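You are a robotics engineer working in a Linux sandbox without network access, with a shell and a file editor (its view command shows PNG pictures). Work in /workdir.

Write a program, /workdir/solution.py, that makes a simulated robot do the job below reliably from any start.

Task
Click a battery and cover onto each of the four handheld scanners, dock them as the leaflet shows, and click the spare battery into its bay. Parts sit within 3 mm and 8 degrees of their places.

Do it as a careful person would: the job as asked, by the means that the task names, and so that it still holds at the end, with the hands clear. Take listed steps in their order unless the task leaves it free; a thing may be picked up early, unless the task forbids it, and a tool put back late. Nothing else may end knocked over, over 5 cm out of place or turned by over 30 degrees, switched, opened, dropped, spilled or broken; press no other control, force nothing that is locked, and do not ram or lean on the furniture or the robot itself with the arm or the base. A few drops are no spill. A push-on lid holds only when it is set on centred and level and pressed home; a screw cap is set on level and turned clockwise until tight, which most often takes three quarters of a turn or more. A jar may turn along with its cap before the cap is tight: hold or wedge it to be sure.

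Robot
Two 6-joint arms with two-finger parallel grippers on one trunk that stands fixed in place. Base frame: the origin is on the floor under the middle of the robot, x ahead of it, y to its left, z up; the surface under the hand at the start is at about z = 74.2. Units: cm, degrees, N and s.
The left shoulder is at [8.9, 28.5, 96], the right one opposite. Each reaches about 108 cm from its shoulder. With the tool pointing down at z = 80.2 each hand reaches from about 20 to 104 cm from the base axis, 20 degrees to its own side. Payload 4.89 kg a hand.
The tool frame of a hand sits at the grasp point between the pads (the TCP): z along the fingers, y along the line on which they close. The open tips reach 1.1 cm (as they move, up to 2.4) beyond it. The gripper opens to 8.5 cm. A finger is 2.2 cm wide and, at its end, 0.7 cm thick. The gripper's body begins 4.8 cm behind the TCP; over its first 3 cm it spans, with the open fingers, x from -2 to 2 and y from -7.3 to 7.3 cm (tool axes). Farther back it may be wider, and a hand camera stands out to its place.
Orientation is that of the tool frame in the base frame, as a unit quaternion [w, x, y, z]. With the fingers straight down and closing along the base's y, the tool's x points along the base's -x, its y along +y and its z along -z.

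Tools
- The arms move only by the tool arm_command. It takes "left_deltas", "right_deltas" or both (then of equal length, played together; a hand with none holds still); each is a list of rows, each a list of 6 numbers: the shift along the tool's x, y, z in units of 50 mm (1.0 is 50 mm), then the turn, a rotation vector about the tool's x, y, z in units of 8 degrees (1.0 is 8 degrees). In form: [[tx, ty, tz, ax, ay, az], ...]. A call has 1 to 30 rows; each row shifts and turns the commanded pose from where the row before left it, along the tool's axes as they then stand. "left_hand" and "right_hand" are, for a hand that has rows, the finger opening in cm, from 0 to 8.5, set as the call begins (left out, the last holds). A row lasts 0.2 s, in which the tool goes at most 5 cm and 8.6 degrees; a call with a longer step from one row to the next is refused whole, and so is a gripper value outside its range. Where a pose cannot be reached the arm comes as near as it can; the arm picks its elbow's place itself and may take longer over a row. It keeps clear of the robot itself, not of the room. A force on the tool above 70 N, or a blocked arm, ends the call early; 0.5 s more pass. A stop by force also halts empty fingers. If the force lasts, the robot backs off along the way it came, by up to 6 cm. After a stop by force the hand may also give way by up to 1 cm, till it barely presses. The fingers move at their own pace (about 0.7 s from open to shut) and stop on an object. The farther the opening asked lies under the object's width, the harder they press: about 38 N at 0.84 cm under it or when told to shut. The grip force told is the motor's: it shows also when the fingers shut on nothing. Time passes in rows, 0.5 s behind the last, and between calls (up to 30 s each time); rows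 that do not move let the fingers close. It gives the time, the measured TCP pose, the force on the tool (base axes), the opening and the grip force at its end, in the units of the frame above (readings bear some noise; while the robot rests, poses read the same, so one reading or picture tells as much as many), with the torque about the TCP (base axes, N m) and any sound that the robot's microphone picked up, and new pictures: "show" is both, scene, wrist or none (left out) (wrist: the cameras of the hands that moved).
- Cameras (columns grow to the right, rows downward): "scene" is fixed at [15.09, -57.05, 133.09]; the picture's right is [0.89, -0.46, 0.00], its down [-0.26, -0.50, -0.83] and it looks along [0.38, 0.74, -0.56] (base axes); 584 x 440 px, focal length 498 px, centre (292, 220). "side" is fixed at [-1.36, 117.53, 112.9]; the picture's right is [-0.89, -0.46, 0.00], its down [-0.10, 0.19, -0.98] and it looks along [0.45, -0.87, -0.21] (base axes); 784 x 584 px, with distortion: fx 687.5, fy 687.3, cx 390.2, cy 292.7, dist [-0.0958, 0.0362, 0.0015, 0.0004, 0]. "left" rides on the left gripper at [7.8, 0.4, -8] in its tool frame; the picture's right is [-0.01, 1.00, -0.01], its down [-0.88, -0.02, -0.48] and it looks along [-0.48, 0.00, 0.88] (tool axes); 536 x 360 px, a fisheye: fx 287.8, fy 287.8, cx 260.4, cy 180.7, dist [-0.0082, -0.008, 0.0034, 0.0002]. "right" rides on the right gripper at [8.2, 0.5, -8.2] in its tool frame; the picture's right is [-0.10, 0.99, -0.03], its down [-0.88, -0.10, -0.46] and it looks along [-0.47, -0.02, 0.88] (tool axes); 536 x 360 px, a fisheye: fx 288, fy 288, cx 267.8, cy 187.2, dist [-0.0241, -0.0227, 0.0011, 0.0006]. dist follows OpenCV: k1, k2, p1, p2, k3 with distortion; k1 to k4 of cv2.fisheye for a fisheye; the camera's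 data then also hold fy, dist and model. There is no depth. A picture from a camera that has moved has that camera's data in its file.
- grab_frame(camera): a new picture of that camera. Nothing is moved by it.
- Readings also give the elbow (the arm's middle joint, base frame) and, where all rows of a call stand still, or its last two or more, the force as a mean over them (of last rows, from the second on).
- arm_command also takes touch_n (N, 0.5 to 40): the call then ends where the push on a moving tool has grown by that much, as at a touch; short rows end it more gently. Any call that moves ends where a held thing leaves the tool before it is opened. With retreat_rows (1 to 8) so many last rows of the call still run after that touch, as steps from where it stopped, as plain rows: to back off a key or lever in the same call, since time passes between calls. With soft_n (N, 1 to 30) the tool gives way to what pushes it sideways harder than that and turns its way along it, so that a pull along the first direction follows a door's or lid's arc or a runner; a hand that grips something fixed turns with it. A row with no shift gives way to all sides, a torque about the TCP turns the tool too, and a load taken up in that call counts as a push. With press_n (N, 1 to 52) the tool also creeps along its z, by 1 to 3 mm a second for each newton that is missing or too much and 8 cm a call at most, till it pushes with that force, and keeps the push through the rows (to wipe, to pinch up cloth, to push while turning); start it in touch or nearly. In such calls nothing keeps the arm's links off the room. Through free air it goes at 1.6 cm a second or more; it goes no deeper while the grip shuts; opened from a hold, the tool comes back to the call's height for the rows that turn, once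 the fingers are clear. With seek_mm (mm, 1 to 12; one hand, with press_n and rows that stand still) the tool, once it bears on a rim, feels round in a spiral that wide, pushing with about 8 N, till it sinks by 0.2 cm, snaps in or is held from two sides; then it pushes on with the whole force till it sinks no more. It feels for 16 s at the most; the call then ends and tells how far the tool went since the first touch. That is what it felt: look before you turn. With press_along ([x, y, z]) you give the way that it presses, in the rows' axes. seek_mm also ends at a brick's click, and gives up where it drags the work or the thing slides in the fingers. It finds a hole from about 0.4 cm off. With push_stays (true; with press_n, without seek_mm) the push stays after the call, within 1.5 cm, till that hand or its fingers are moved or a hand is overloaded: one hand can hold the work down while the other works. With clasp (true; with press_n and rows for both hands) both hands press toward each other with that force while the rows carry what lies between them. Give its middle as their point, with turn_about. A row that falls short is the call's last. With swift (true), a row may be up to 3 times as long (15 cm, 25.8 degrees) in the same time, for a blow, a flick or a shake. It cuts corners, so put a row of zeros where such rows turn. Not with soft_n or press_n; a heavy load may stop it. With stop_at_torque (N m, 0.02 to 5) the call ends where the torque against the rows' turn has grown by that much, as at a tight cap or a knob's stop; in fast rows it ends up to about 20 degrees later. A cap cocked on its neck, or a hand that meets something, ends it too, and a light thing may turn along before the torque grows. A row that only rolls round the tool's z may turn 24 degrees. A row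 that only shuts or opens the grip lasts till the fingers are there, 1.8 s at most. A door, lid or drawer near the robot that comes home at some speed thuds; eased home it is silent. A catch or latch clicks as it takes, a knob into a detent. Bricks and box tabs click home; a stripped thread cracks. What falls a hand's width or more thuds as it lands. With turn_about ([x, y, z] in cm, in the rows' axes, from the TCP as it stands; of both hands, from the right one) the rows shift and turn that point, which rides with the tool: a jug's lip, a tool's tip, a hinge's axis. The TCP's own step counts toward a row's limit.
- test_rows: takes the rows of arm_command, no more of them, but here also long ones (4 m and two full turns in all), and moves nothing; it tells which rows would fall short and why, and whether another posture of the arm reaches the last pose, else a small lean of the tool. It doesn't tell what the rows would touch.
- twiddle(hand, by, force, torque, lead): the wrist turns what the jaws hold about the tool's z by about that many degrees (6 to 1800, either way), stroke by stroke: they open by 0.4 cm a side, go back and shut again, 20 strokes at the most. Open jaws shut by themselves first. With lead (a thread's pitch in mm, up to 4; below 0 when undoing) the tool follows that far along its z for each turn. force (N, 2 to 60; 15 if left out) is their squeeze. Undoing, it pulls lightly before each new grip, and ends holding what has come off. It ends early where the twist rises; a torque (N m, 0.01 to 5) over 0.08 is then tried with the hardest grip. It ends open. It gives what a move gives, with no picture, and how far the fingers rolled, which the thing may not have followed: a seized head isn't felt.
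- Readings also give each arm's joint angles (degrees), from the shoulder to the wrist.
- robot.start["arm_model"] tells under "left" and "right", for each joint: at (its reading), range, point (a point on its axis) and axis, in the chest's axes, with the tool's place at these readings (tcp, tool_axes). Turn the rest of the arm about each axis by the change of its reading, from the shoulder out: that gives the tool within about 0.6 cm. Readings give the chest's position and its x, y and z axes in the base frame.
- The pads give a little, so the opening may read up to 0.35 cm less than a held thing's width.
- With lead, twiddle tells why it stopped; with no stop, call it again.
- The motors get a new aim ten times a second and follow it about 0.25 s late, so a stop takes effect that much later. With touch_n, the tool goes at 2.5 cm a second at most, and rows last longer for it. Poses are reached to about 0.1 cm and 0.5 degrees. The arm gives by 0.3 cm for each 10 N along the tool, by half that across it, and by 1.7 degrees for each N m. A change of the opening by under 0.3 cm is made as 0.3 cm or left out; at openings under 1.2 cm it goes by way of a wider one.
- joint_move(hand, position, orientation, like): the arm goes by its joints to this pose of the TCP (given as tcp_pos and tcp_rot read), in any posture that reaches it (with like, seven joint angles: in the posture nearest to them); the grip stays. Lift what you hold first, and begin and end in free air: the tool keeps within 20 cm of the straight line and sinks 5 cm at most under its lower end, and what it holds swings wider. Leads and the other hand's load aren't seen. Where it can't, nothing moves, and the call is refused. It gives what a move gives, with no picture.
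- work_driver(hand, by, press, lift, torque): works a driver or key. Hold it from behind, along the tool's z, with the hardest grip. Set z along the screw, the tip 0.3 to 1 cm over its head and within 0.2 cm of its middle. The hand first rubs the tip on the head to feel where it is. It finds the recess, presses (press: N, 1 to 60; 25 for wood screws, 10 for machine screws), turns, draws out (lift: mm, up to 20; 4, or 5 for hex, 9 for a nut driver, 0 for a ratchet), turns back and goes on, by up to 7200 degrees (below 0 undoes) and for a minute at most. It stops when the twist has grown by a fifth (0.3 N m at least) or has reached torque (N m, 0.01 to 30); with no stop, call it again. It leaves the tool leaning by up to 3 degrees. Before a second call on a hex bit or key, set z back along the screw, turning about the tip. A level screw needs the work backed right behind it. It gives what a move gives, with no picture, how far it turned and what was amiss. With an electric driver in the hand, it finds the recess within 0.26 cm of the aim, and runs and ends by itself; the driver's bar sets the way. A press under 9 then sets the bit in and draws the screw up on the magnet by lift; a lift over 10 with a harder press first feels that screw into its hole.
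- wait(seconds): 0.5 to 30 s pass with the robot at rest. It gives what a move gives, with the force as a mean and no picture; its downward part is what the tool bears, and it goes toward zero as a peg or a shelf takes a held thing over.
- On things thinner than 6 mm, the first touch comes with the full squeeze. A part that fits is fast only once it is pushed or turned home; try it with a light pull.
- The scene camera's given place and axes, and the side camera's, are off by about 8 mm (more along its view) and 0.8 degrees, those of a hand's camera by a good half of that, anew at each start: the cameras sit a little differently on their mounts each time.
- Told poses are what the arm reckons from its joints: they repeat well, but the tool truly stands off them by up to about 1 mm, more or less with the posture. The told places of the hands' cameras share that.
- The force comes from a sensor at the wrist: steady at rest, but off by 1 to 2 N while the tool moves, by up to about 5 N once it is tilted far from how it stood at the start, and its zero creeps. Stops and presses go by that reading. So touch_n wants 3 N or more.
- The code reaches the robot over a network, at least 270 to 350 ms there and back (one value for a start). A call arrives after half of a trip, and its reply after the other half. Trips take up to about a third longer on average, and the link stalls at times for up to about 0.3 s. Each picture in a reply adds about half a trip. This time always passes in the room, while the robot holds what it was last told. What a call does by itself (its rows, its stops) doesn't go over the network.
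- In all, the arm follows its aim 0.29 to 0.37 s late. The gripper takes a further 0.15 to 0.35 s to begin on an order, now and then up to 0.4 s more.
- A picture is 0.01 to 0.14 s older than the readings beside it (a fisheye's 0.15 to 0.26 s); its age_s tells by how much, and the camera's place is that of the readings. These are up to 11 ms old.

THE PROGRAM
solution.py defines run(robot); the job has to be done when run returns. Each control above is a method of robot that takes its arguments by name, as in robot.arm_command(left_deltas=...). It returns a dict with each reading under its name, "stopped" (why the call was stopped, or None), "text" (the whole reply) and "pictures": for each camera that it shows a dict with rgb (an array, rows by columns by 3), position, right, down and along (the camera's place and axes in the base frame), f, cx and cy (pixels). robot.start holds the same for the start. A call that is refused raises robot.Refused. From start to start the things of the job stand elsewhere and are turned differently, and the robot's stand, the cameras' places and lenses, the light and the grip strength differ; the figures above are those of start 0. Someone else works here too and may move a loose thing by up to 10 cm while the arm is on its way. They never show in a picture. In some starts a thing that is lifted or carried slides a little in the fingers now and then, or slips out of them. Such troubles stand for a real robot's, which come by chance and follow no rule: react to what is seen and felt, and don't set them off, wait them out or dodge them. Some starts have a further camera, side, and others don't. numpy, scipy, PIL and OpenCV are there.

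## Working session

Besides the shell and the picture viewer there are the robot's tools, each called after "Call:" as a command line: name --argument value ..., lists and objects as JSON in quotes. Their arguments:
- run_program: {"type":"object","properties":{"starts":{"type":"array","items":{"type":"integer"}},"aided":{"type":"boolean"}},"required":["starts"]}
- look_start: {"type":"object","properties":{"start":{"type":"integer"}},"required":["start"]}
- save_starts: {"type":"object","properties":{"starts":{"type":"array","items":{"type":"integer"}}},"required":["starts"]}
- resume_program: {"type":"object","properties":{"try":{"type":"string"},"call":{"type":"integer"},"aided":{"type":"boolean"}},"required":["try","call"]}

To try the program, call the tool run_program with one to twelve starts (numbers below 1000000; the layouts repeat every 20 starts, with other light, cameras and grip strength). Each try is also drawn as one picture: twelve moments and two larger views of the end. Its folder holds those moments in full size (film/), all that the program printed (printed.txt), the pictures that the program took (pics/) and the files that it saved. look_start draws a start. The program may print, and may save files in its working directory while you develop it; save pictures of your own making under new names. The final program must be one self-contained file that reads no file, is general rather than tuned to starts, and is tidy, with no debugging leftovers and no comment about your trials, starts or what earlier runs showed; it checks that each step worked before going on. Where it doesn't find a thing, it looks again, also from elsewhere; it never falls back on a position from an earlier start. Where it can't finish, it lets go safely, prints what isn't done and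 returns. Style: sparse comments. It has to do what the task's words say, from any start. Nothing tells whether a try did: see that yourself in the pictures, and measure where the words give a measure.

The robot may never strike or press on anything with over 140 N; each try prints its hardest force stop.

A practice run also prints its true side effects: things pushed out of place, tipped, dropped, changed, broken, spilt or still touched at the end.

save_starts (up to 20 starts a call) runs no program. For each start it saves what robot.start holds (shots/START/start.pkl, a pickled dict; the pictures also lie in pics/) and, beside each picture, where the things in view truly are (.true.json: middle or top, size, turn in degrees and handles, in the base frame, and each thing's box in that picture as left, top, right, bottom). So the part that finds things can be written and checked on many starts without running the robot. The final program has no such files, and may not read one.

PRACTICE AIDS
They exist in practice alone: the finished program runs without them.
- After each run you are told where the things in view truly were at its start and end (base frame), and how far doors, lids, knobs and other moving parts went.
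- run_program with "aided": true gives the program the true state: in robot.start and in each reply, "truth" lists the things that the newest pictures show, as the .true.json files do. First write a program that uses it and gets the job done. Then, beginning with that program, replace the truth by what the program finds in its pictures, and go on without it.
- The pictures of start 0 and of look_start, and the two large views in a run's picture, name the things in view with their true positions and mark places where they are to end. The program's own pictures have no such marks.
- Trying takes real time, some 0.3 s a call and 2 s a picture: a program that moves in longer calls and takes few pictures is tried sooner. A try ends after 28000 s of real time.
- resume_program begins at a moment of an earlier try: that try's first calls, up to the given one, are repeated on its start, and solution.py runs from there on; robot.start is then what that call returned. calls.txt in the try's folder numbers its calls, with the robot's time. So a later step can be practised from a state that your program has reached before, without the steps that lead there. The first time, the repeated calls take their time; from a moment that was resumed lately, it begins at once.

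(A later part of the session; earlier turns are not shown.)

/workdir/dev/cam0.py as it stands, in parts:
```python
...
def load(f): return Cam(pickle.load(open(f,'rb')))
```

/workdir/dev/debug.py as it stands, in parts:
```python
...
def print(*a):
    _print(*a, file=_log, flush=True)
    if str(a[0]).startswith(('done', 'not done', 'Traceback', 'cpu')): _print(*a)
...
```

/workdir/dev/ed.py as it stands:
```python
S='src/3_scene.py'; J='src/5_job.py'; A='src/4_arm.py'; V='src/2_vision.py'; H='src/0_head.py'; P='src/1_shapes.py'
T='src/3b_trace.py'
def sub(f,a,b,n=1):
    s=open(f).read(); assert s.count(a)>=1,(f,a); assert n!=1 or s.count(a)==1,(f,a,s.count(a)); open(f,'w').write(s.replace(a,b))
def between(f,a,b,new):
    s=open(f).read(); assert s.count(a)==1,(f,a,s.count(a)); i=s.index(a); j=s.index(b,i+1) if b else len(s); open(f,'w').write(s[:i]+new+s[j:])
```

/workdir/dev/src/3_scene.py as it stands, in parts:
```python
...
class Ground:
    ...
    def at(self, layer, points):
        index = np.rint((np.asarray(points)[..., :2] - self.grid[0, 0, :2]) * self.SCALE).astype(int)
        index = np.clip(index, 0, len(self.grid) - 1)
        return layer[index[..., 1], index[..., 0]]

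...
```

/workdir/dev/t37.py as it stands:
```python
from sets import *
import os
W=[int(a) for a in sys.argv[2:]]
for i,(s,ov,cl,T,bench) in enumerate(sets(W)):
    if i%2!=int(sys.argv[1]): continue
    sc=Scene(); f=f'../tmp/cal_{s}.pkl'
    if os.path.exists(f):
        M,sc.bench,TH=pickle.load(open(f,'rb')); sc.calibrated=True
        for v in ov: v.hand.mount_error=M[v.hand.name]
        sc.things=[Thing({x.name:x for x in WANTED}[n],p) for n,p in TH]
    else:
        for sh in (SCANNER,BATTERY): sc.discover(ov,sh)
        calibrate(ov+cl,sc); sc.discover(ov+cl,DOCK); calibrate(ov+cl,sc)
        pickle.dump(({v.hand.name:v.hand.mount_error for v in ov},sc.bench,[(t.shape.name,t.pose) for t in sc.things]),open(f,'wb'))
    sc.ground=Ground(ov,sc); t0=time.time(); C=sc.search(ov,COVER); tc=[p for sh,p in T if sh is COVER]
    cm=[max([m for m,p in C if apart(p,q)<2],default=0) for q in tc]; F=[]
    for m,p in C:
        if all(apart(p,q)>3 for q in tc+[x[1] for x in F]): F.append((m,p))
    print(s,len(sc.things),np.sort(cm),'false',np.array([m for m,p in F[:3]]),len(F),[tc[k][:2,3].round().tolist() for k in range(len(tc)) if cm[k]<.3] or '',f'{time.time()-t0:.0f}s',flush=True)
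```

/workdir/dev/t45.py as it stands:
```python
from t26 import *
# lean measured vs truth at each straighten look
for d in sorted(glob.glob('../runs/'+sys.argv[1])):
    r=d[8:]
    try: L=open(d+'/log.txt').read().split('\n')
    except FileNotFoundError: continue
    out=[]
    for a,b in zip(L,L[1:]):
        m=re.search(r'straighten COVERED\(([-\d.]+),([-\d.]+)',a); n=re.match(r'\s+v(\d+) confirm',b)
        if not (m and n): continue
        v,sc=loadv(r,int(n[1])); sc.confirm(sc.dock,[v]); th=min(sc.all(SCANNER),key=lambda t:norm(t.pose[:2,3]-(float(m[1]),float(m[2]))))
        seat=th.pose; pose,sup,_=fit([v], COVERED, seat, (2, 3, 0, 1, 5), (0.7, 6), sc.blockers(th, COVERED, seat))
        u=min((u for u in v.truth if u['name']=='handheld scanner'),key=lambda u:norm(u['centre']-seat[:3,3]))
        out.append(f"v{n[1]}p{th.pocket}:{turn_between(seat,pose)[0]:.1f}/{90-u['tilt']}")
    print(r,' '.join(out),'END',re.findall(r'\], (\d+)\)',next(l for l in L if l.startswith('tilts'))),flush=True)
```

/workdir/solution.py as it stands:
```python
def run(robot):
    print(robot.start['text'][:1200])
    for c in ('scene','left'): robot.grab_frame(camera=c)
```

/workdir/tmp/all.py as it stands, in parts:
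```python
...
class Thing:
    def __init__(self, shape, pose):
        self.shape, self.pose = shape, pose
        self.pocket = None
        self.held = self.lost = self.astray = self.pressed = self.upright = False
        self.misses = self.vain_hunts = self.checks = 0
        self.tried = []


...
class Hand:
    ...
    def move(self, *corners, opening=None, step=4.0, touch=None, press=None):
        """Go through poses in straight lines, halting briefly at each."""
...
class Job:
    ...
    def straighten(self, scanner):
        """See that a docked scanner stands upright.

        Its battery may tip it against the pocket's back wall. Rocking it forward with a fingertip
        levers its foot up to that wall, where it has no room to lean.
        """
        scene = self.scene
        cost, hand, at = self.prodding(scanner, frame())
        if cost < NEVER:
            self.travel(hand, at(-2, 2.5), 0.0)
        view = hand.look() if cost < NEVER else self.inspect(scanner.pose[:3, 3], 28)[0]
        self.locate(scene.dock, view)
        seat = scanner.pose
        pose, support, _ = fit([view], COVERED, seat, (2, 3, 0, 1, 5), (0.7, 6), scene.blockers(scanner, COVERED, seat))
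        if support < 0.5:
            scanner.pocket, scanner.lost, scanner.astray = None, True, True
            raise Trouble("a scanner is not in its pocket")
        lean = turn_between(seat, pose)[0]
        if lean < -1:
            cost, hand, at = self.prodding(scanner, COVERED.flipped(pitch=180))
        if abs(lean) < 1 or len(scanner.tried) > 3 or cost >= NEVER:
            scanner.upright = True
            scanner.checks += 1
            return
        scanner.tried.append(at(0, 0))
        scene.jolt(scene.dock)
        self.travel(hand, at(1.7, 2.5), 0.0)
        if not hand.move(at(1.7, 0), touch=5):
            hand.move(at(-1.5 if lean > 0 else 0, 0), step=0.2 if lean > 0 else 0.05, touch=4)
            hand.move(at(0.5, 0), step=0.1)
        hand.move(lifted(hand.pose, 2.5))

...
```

View /workdir/tmp/m1.png

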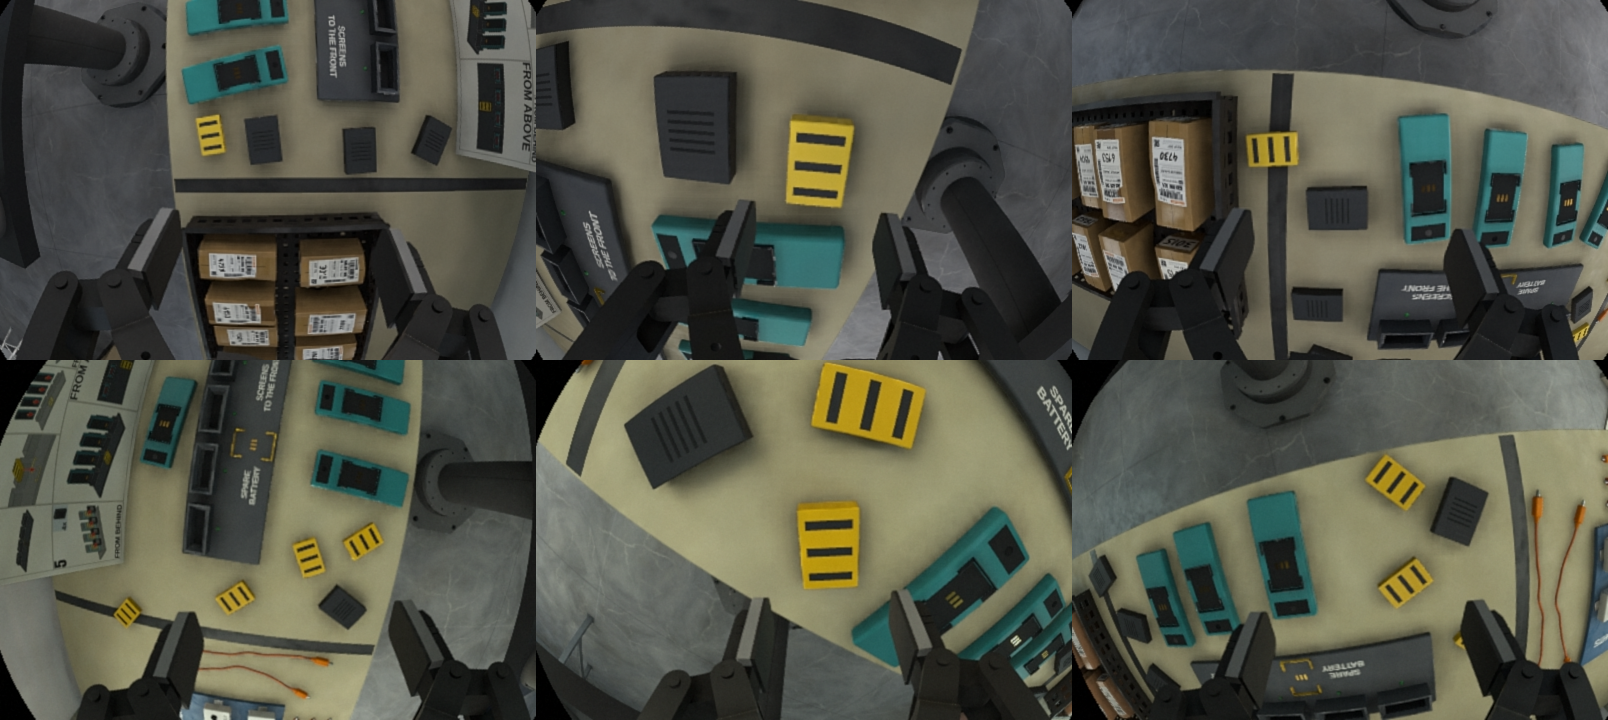

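```bash
cd /workdir/dev && export OMP_NUM_THREADS=1 && python3 res.py 036_start301 61; (nohup python3 t37.py 0 > ../tmp/a.txt 2>&1 &) ; (nohup python3 t37.py 1 > ../tmp/b.txt 2>&1 &)
```

```text
call 298 528313
```

Call:
resume_program --try "036_start301" --call 298 --aided true

```text
start 301: the program ran to its end; ended at 931 s after 51 calls; force stops 0; side effects: none; picture: runs/039_start301/film.png
truly, at the start (base frame, cm): charging dock middle [77.1, -7.5, 76.2], turned -102.0 degrees; handheld scanner middle [87.7, -12.6, 75.2], turned -20.0 degrees; handheld scanner middle [58.4, -1.1, 75.2], turned -105.0 degrees; handheld scanner middle [57.2, -12.3, 75.2], turned -103.0 degrees; handheld scanner middle [56.9, -21.2, 75.2], turned -105.0 degrees; scanner battery middle [66.9, 10.7, 74.7], turned -164.0 degrees; scanner battery middle [58.3, 8.7, 74.7], turned 119.0 degrees; scanner battery middle [79.2, 16.8, 74.7], turned -60.0 degrees; scanner battery middle [100.8, 19.7, 74.7], turned 129.0 degrees; scanner battery middle [80.3, -34.6, 74.7], turned -109.0 degrees; battery cover middle [48.0, -34.7, 74.9], turned 9.0 degrees; battery cover middle [58.1, -32.2, 74.9], turned -27.0 degrees; battery cover middle [69.7, -34.8, 74.9], turned 118.0 degrees; battery cover middle [61.6, 19.7, 74.9], turned -133.0 degrees; orange plug middle [65.1, 30.6, 74.7], turned -113.0 degrees; orange lead middle [79.2, 28.3, 74.4]
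truly, at the end (base frame, cm): charging dock middle [77.0, -7.5, 76.2], turned -102.0 degrees; handheld scanner middle [79.5, -12.6, 82.9], turned 77.0 degrees; handheld scanner middle [77.1, -21.0, 82.9], turned 78.0 degrees; handheld scanner middle [83.3, 4.7, 82.9], turned 78.0 degrees; handheld scanner middle [81.4, -3.9, 82.9], turned 78.0 degrees; scanner battery middle [74.2, -6.9, 76.2], turned -103.0 degrees; scanner battery middle [78.4, -21.3, 83.7], turned 78.0 degrees; scanner battery middle [84.7, 4.4, 83.5], turned -102.0 degrees; scanner battery middle [80.9, -12.9, 83.5], turned -103.0 degrees; scanner battery middle [82.8, -4.2, 83.5], turned 78.0 degrees; battery cover middle [84.9, 4.4, 83.5], turned 78.0 degrees; battery cover middle [83.0, -4.3, 83.5], turned -102.0 degrees; battery cover middle [81.1, -13.0, 83.5], turned 77.0 degrees; battery cover middle [78.6, -21.3, 83.7], turned -102.0 degrees; small parcel middle [54.4, -56.3, 78.7], turned -96.0 degrees; small parcel middle [55.2, -48.2, 78.1], turned -97.0 degrees
done
cpu 2 calls 349 pics 72 clock 931.2
```

```bash
cd /workdir/dev && export OMP_NUM_THREADS=1 && grep -v confirm ../runs/039_start301/log.txt | cut -c1-150; python3 t45.py 039_start301
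```

```text
[791s #299] straighten COVERED(82.3,5.0,78)
[799s #302] straighten COVERED(80.4,-3.7,77)
[802s #304] straighten COVERED(78.5,-12.2,78)
[811s #307] straighten COVERED(76.7,-20.8,78)
[836s #315] straighten COVERED(76.7,-20.8,78)
      #320 touch_n=4.0 z=91.78 F=[1.4, -1.0, 0.9] op=0.0 heard=None 
[858s #322] straighten COVERED(76.7,-20.8,78)
[881s #330] straighten COVERED(76.7,-20.8,78)
      #335 touch_n=4.0 z=91.73 F=[1.2, -0.8, 0.4] op=0.0 heard=None 
[903s #337] straighten COVERED(76.7,-20.8,78)
[904s #339] straighten COVERED(82.3,5.0,78)
[913s #342] straighten COVERED(80.4,-3.6,77)
[916s #344] straighten COVERED(78.5,-12.3,78)
done
 joints left [-40.6 -18.6   0.   46.9  96.1  89.7 -40.6] [ 23.2  52.2   0.  114.6 115.   92.1  10.4]
 joints right [ -40.6  -18.3    0.    61.3   90.9   86.  -163.1] [ 14.1  42.7   0.  114.5 127.5  95.3  25.9]
tilts [([79.5, -12.6, 82.9], 90), ([77.1, -21.0, 82.9], 85), ([83.3, 4.7, 82.9], 90), ([81.4, -3.9, 82.9], 90)]
cpu 2 calls 349 pics 72 clock 931.2
039_start301 v62p0:0.3/0 v63p1:0.3/0 v64p2:0.2/0 v65p3:-5.4/5 v66p3:5.7/-5 v67p3:-5.4/5 v68p3:5.8/-5 v69p3:-5.3/5 v70p0:0.3/0 v71p1:0.3/0 v72p2:0.2/0 END ['90', '85', '90', '90']
```

```bash
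cd /workdir/dev && export OMP_NUM_THREADS=1 && python3 - <<'E'
from ed import *
sub(J,'''        if lean < -1:
''','''        if lean < -1:
            scanner.rocks_over = True
''')
sub(J,'''            hand.move(at(-1.5 if lean > 0 else 0, 0), step=0.2 if lean > 0 else 0.05, touch=4)
''','''            depth, step = (0.1, 0.05) if scanner.rocks_over else (1.5, 0.2)
            hand.move(at(-depth, 0), step=step, touch=4)
''')
sub(J,'''        levers its foot up to that wall, where it has no room to lean.
''','''        levers its foot up to that wall, where it has no room to lean. One that then stays leaning
        forward is only eased upright.
''')
sub(S,'self.pressed = self.upright = False','self.pressed = self.upright = self.rocks_over = False')
E
python3 res.py 036_start301 61
```

```text
call 298 528474
```

Call:
resume_program --try "036_start301" --call 298 --aided true

```text
start 301: the program ran to its end; ended at 889 s after 37 calls; force stops 0; side effects: none; picture: runs/040_start301/film.png
truly, at the start (base frame, cm): charging dock middle [77.1, -7.5, 76.2], turned -102.0 degrees; handheld scanner middle [87.7, -12.6, 75.2], turned -20.0 degrees; handheld scanner middle [58.4, -1.1, 75.2], turned -105.0 degrees; handheld scanner middle [57.2, -12.3, 75.2], turned -103.0 degrees; handheld scanner middle [56.9, -21.2, 75.2], turned -105.0 degrees; scanner battery middle [66.9, 10.7, 74.7], turned -164.0 degrees; scanner battery middle [58.3, 8.7, 74.7], turned 119.0 degrees; scanner battery middle [79.2, 16.8, 74.7], turned -60.0 degrees; scanner battery middle [100.8, 19.7, 74.7], turned 129.0 degrees; scanner battery middle [80.3, -34.6, 74.7], turned -109.0 degrees; battery cover middle [48.0, -34.7, 74.9], turned 9.0 degrees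; battery cover middle [58.1, -32.2, 74.9], turned -27.0 degrees; battery cover middle [69.7, -34.8, 74.9], turned 118.0 degrees; battery cover middle [61.6, 19.7, 74.9], turned -133.0 degrees; orange plug middle [65.1, 30.6, 74.7], turned -113.0 degrees; orange lead middle [79.2, 28.3, 74.4]
truly, at the end (base frame, cm): charging dock middle [77.0, -7.5, 76.2], turned -102.0 degrees; handheld scanner middle [79.5, -12.6, 82.9], turned 77.0 degrees; handheld scanner middle [77.6, -21.1, 82.9], turned 78.0 degrees; handheld scanner middle [83.3, 4.7, 82.9], turned 78.0 degrees; handheld scanner middle [81.4, -3.9, 82.9], turned 78.0 degrees; scanner battery middle [74.2, -6.9, 76.2], turned -103.0 degrees; battery cover middle [84.9, 4.4, 83.5], turned 78.0 degrees; battery cover middle [83.0, -4.3, 83.5], turned -102.0 degrees; battery cover middle [81.1, -13.0, 83.5], turned 77.0 degrees; battery cover middle [79.2, -21.4, 83.5], turned -102.0 degrees; small parcel middle [54.4, -56.3, 78.7], turned -96.0 degrees; small parcel middle [55.2, -48.2, 78.1], turned -97.0 degrees; small parcel middle [53.6, -64.3, 77.4], turned -96.0 degrees; small parcel middle [52.8, -72.3, 78.5], turned 86.0 degrees; shallow parcel crate middle [60.6, -65.0, 77.0], turned -96.0 degrees; orange plug middle [63.4, 49.0, 74.7], turned -11.0 degrees
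done
cpu 1 calls 335 pics 70 clock 889.2
```

```bash
cd /workdir/dev && cat ../tmp/a.txt ../tmp/b.txt | python3 -c "
import sys,re
L=[l for l in sys.stdin]; print(len(L)); lo=[];hi=[]
for l in L:
    m=re.match(r'(\d+) (\d+) \[(.*?)\] false \[(.*?)\]',l)
    if not m: print(l); continue
    t=list(map(float,m[3].split())); f=list(map(float,m[4].split())) or [0]; lo.append((t[0],f[0],m[1])); hi.append((f[0],m[1]))
print(sorted(lo)[:8]); print(sorted(hi)[-6:])"; python3 -c "
import json; d=json.load(open('/workdir/shots/400/pics/000_left.true.json')); print(str(d)[:500])"
```

```text
99
[(0.38, 0.29, '210'), (0.38, 0.45, '228'), (0.4, 0.55, '233'), (0.41, 0.37, '213'), (0.42, 0.32, '268'), (0.42, 0.39, '208'), (0.43, 0.4, '230'), (0.43, 0.48, '113')]
[(0.47, '269'), (0.48, '113'), (0.48, '229'), (0.5, '217'), (0.51, '300'), (0.55, '233')]
{'time_s': 0.0, 'things': [{'name': 'charging dock', 'centre': [65.8, 8.7, 76.3], 'size': [36.0, 12.6, 4.2], 'yaw': -88.0, 'tilt': 0, 'foot_top_z': [74.2, 78.4], 'box': [8, 208, 198, 317]}, {'name': 'handheld scanner', 'centre': [38.2, 33.9, 75.3], 'size': [5.6, 14.8, 2.2], 'yaw': -3.0, 'tilt': 0, 'foot_top_z': [74.2, 76.4], 'box': [140, 29, 269, 87]}, {'name': 'handheld scanner', 'centre': [43.9, 12.9, 75.3], 'size': [5.6, 14.8, 2.2], 'yaw': -58.0, 'tilt': 0, 'foot_top_z': [74.2, 76.4], 'box': 
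```

Call:
save_starts --starts '[420,421,422,423,424,425,426,427,428,429,430,431,432,433,434,435,436,437,438,439]'

```text
shots/420: start.pkl, pics/000_scene.true.json, pics/000_right.true.json, pics/000_left.true.json, pics/000_side.true.json
shots/421: start.pkl, pics/000_scene.true.json, pics/000_right.true.json, pics/000_left.true.json, pics/000_side.true.json
shots/422: start.pkl, pics/000_scene.true.json, pics/000_right.true.json, pics/000_left.true.json, pics/000_side.true.json
shots/423: start.pkl, pics/000_scene.true.json, pics/000_right.true.json, pics/000_left.true.json, pics/000_side.true.json
shots/424: start.pkl, pics/000_scene.true.json, pics/000_right.true.json, pics/000_left.true.json, pics/000_side.true.json
shots/425: start.pkl, pics/000_scene.true.json, pics/000_right.true.json, pics/000_left.true.json, pics/000_side.true.json
shots/426: start.pkl, pics/000_scene.true.json, pics/000_right.true.json, pics/000_left.true.json, pics/000_side.true.json
shots/427: start.pkl, pics/000_scene.true.json, pics/000_right.true.json, pics/000_left.true.json, pics/000_side.true.json
shots/428: start.pkl, pics/000_scene.true.json, pics/000_right.true.json, pics/000_left.true.json, pics/000_side.true.json
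shots/429: start.pkl, pics/000_scene.true.json, pics/000_right.true.json, pics/000_left.true.json, pics/000_side.true.json
shots/430: start.pkl, pics/000_scene.true.json, pics/000_right.true.json, pics/000_left.true.json, pics/000_side.true.json
shots/431: start.pkl, pics/000_scene.true.json, pics/000_right.true.json, pics/000_left.true.json, pics/000_side.true.json
shots/432: start.pkl, pics/000_scene.true.json, pics/000_right.true.json, pics/000_left.true.json, pics/000_side.true.json
shots/433: start.pkl, pics/000_scene.true.json, pics/000_right.true.json, pics/000_left.true.json, pics/000_side.true.json
shots/434: start.pkl, pics/000_scene.true.json, pics/000_right.true.json, pics/000_left.true.json, pics/000_side.true.json
shots/435: start.pkl, pics/000_scene.true.json, pics/000_right.true.json, pics/000_left.true.json, pics/000_side.true.json
shots/436: start.pkl, pics/000_scene.true.json, pics/000_right.true.json, pics/000_left.true.json, pics/000_side.true.json
shots/437: start.pkl, pics/000_scene.true.json, pics/000_right.true.json, pics/000_left.true.json, pics/000_side.true.json
shots/438: start.pkl, pics/000_scene.true.json, pics/000_right.true.json, pics/000_left.true.json, pics/000_side.true.json
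shots/439: start.pkl, pics/000_scene.true.json, pics/000_right.true.json, pics/000_left.true.json, pics/000_side.true.json
```

Call:
save_starts --starts '[440,441,442,443,444,445,446,447,448,449,450,451,452,453,454,455,456,457,458,459]'

```text
shots/440: start.pkl, pics/000_scene.true.json, pics/000_right.true.json, pics/000_left.true.json, pics/000_side.true.json
shots/441: start.pkl, pics/000_scene.true.json, pics/000_right.true.json, pics/000_left.true.json, pics/000_side.true.json
shots/442: start.pkl, pics/000_scene.true.json, pics/000_right.true.json, pics/000_left.true.json, pics/000_side.true.json
shots/443: start.pkl, pics/000_scene.true.json, pics/000_right.true.json, pics/000_left.true.json, pics/000_side.true.json
shots/444: start.pkl, pics/000_scene.true.json, pics/000_right.true.json, pics/000_left.true.json, pics/000_side.true.json
shots/445: start.pkl, pics/000_scene.true.json, pics/000_right.true.json, pics/000_left.true.json, pics/000_side.true.json
shots/446: start.pkl, pics/000_scene.true.json, pics/000_right.true.json, pics/000_left.true.json, pics/000_side.true.json
shots/447: start.pkl, pics/000_scene.true.json, pics/000_right.true.json, pics/000_left.true.json, pics/000_side.true.json
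shots/448: start.pkl, pics/000_scene.true.json, pics/000_right.true.json, pics/000_left.true.json, pics/000_side.true.json
shots/449: start.pkl, pics/000_scene.true.json, pics/000_right.true.json, pics/000_left.true.json, pics/000_side.true.json
shots/450: start.pkl, pics/000_scene.true.json, pics/000_right.true.json, pics/000_left.true.json, pics/000_side.true.json
shots/451: start.pkl, pics/000_scene.true.json, pics/000_right.true.json, pics/000_left.true.json, pics/000_side.true.json
shots/452: start.pkl, pics/000_scene.true.json, pics/000_right.true.json, pics/000_left.true.json, pics/000_side.true.json
shots/453: start.pkl, pics/000_scene.true.json, pics/000_right.true.json, pics/000_left.true.json, pics/000_side.true.json
shots/454: start.pkl, pics/000_scene.true.json, pics/000_right.true.json, pics/000_left.true.json, pics/000_side.true.json
shots/455: start.pkl, pics/000_scene.true.json, pics/000_right.true.json, pics/000_left.true.json, pics/000_side.true.json
shots/456: start.pkl, pics/000_scene.true.json, pics/000_right.true.json, pics/000_left.true.json, pics/000_side.true.json
shots/457: start.pkl, pics/000_scene.true.json, pics/000_right.true.json, pics/000_left.true.json, pics/000_side.true.json
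shots/458: start.pkl, pics/000_scene.true.json, pics/000_right.true.json, pics/000_left.true.json, pics/000_side.true.json
shots/459: start.pkl, pics/000_scene.true.json, pics/000_right.true.json, pics/000_left.true.json, pics/000_side.true.json
```

Call:
save_starts --starts '[460,461,462,463,464,465,466,467,468,469,470,471,472,473,474,475,476,477,478,479]'

```text
shots/460: start.pkl, pics/000_scene.true.json, pics/000_right.true.json, pics/000_left.true.json, pics/000_side.true.json
shots/461: start.pkl, pics/000_scene.true.json, pics/000_right.true.json, pics/000_left.true.json, pics/000_side.true.json
shots/462: start.pkl, pics/000_scene.true.json, pics/000_right.true.json, pics/000_left.true.json, pics/000_side.true.json
shots/463: start.pkl, pics/000_scene.true.json, pics/000_right.true.json, pics/000_left.true.json, pics/000_side.true.json
shots/464: start.pkl, pics/000_scene.true.json, pics/000_right.true.json, pics/000_left.true.json, pics/000_side.true.json
shots/465: start.pkl, pics/000_scene.true.json, pics/000_right.true.json, pics/000_left.true.json, pics/000_side.true.json
shots/466: start.pkl, pics/000_scene.true.json, pics/000_right.true.json, pics/000_left.true.json, pics/000_side.true.json
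shots/467: start.pkl, pics/000_scene.true.json, pics/000_right.true.json, pics/000_left.true.json, pics/000_side.true.json
shots/468: start.pkl, pics/000_scene.true.json, pics/000_right.true.json, pics/000_left.true.json, pics/000_side.true.json
shots/469: start.pkl, pics/000_scene.true.json, pics/000_right.true.json, pics/000_left.true.json, pics/000_side.true.json
shots/470: start.pkl, pics/000_scene.true.json, pics/000_right.true.json, pics/000_left.true.json, pics/000_side.true.json
shots/471: start.pkl, pics/000_scene.true.json, pics/000_right.true.json, pics/000_left.true.json, pics/000_side.true.json
shots/472: start.pkl, pics/000_scene.true.json, pics/000_right.true.json, pics/000_left.true.json, pics/000_side.true.json
shots/473: start.pkl, pics/000_scene.true.json, pics/000_right.true.json, pics/000_left.true.json, pics/000_side.true.json
shots/474: start.pkl, pics/000_scene.true.json, pics/000_right.true.json, pics/000_left.true.json, pics/000_side.true.json
shots/475: start.pkl, pics/000_scene.true.json, pics/000_right.true.json, pics/000_left.true.json, pics/000_side.true.json
shots/476: start.pkl, pics/000_scene.true.json, pics/000_right.true.json, pics/000_left.true.json, pics/000_side.true.json
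shots/477: start.pkl, pics/000_scene.true.json, pics/000_right.true.json, pics/000_left.true.json, pics/000_side.true.json
shots/478: start.pkl, pics/000_scene.true.json, pics/000_right.true.json, pics/000_left.true.json, pics/000_side.true.json
shots/479: start.pkl, pics/000_scene.true.json, pics/000_right.true.json, pics/000_left.true.json, pics/000_side.true.json
```

Call:
save_starts --starts '[480,481,482,483,484,485,486,487,488,489,490,491,492,493,494,495,496,497,498,499]'

```text
shots/480: start.pkl, pics/000_scene.true.json, pics/000_right.true.json, pics/000_left.true.json, pics/000_side.true.json
shots/481: start.pkl, pics/000_scene.true.json, pics/000_right.true.json, pics/000_left.true.json, pics/000_side.true.json
shots/482: start.pkl, pics/000_scene.true.json, pics/000_right.true.json, pics/000_left.true.json, pics/000_side.true.json
shots/483: start.pkl, pics/000_scene.true.json, pics/000_right.true.json, pics/000_left.true.json, pics/000_side.true.json
shots/484: start.pkl, pics/000_scene.true.json, pics/000_right.true.json, pics/000_left.true.json, pics/000_side.true.json
shots/485: start.pkl, pics/000_scene.true.json, pics/000_right.true.json, pics/000_left.true.json, pics/000_side.true.json
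shots/486: start.pkl, pics/000_scene.true.json, pics/000_right.true.json, pics/000_left.true.json, pics/000_side.true.json
shots/487: start.pkl, pics/000_scene.true.json, pics/000_right.true.json, pics/000_left.true.json, pics/000_side.true.json
shots/488: start.pkl, pics/000_scene.true.json, pics/000_right.true.json, pics/000_left.true.json, pics/000_side.true.json
shots/489: start.pkl, pics/000_scene.true.json, pics/000_right.true.json, pics/000_left.true.json, pics/000_side.true.json
shots/490: start.pkl, pics/000_scene.true.json, pics/000_right.true.json, pics/000_left.true.json, pics/000_side.true.json
shots/491: start.pkl, pics/000_scene.true.json, pics/000_right.true.json, pics/000_left.true.json, pics/000_side.true.json
shots/492: start.pkl, pics/000_scene.true.json, pics/000_right.true.json, pics/000_left.true.json, pics/000_side.true.json
shots/493: start.pkl, pics/000_scene.true.json, pics/000_right.true.json, pics/000_left.true.json, pics/000_side.true.json
shots/494: start.pkl, pics/000_scene.true.json, pics/000_right.true.json, pics/000_left.true.json, pics/000_side.true.json
shots/495: start.pkl, pics/000_scene.true.json, pics/000_right.true.json, pics/000_left.true.json, pics/000_side.true.json
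shots/496: start.pkl, pics/000_scene.true.json, pics/000_right.true.json, pics/000_left.true.json, pics/000_side.true.json
shots/497: start.pkl, pics/000_scene.true.json, pics/000_right.true.json, pics/000_left.true.json, pics/000_side.true.json
shots/498: start.pkl, pics/000_scene.true.json, pics/000_right.true.json, pics/000_left.true.json, pics/000_side.true.json
shots/499: start.pkl, pics/000_scene.true.json, pics/000_right.true.json, pics/000_left.true.json, pics/000_side.true.json
```

```bash
cd /workdir/dev && awk 'length>120' src/*.py | head; wc -l src/*.py; cat mk.sh; ls; ls /workdir/runs | tail -5
```

```text
   77 src/0_head.py
  230 src/1_shapes.py
  261 src/2_vision.py
  242 src/3_scene.py
  160 src/3b_trace.py
  299 src/4_arm.py
  652 src/5_job.py
 1921 total
cd /workdir/dev; export LC_ALL=C; if [ "$1" = final ]; then cat src/*.py > ../solution.py; else cat src/*.py debug.py $1 > ../solution.py; fi; python3 -c "import runpy; runpy.run_path('/workdir/solution.py')" && wc -l ../solution.py
base.py
cal.py
calib0.py
cam0.py
collect1.py
crop.py
debug.py
ed.py
ex1.py
ex2.py
ex3.py
ex4.py
ex5.py
ex6.py
ex7.py
ex8.py
ex9.py
inject.py
layouts.py
log.txt
meas.py
meas2.py
mk.sh
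montage.py
off.py
pv.py
r23.sh
r8.sh
rect.py
res.py
sets.py
short.py
sm.py
src
sv.py
t1.py
t10.py
t11.py
t12.py
t13.py
t14.py
t15.py
t15b.py
t16.py
t17.py
t18.py
t19.py
t2.py
t20.py
t21.py
t22.py
t23.py
t24.py
t25.py
t26.py
t27.py
t28.py
t3.py
t30.py
t31.py
t32.py
t33.py
t34.py
t35.py
t36.py
t37.py
t38.py
t38b.py
t39.py
t4.py
t40.py
t41.py
t42.py
t43.py
t44.py
t45.py
t46.py
t47.py
t48.py
t48s.py
t49.py
t5.py
t50.py
t51.py
t52.py
t53.py
t6.py
t7.py
t8.py
t9.py
vw.py
036_start302
036_start307
038_start300
039_start301
040_start301
```

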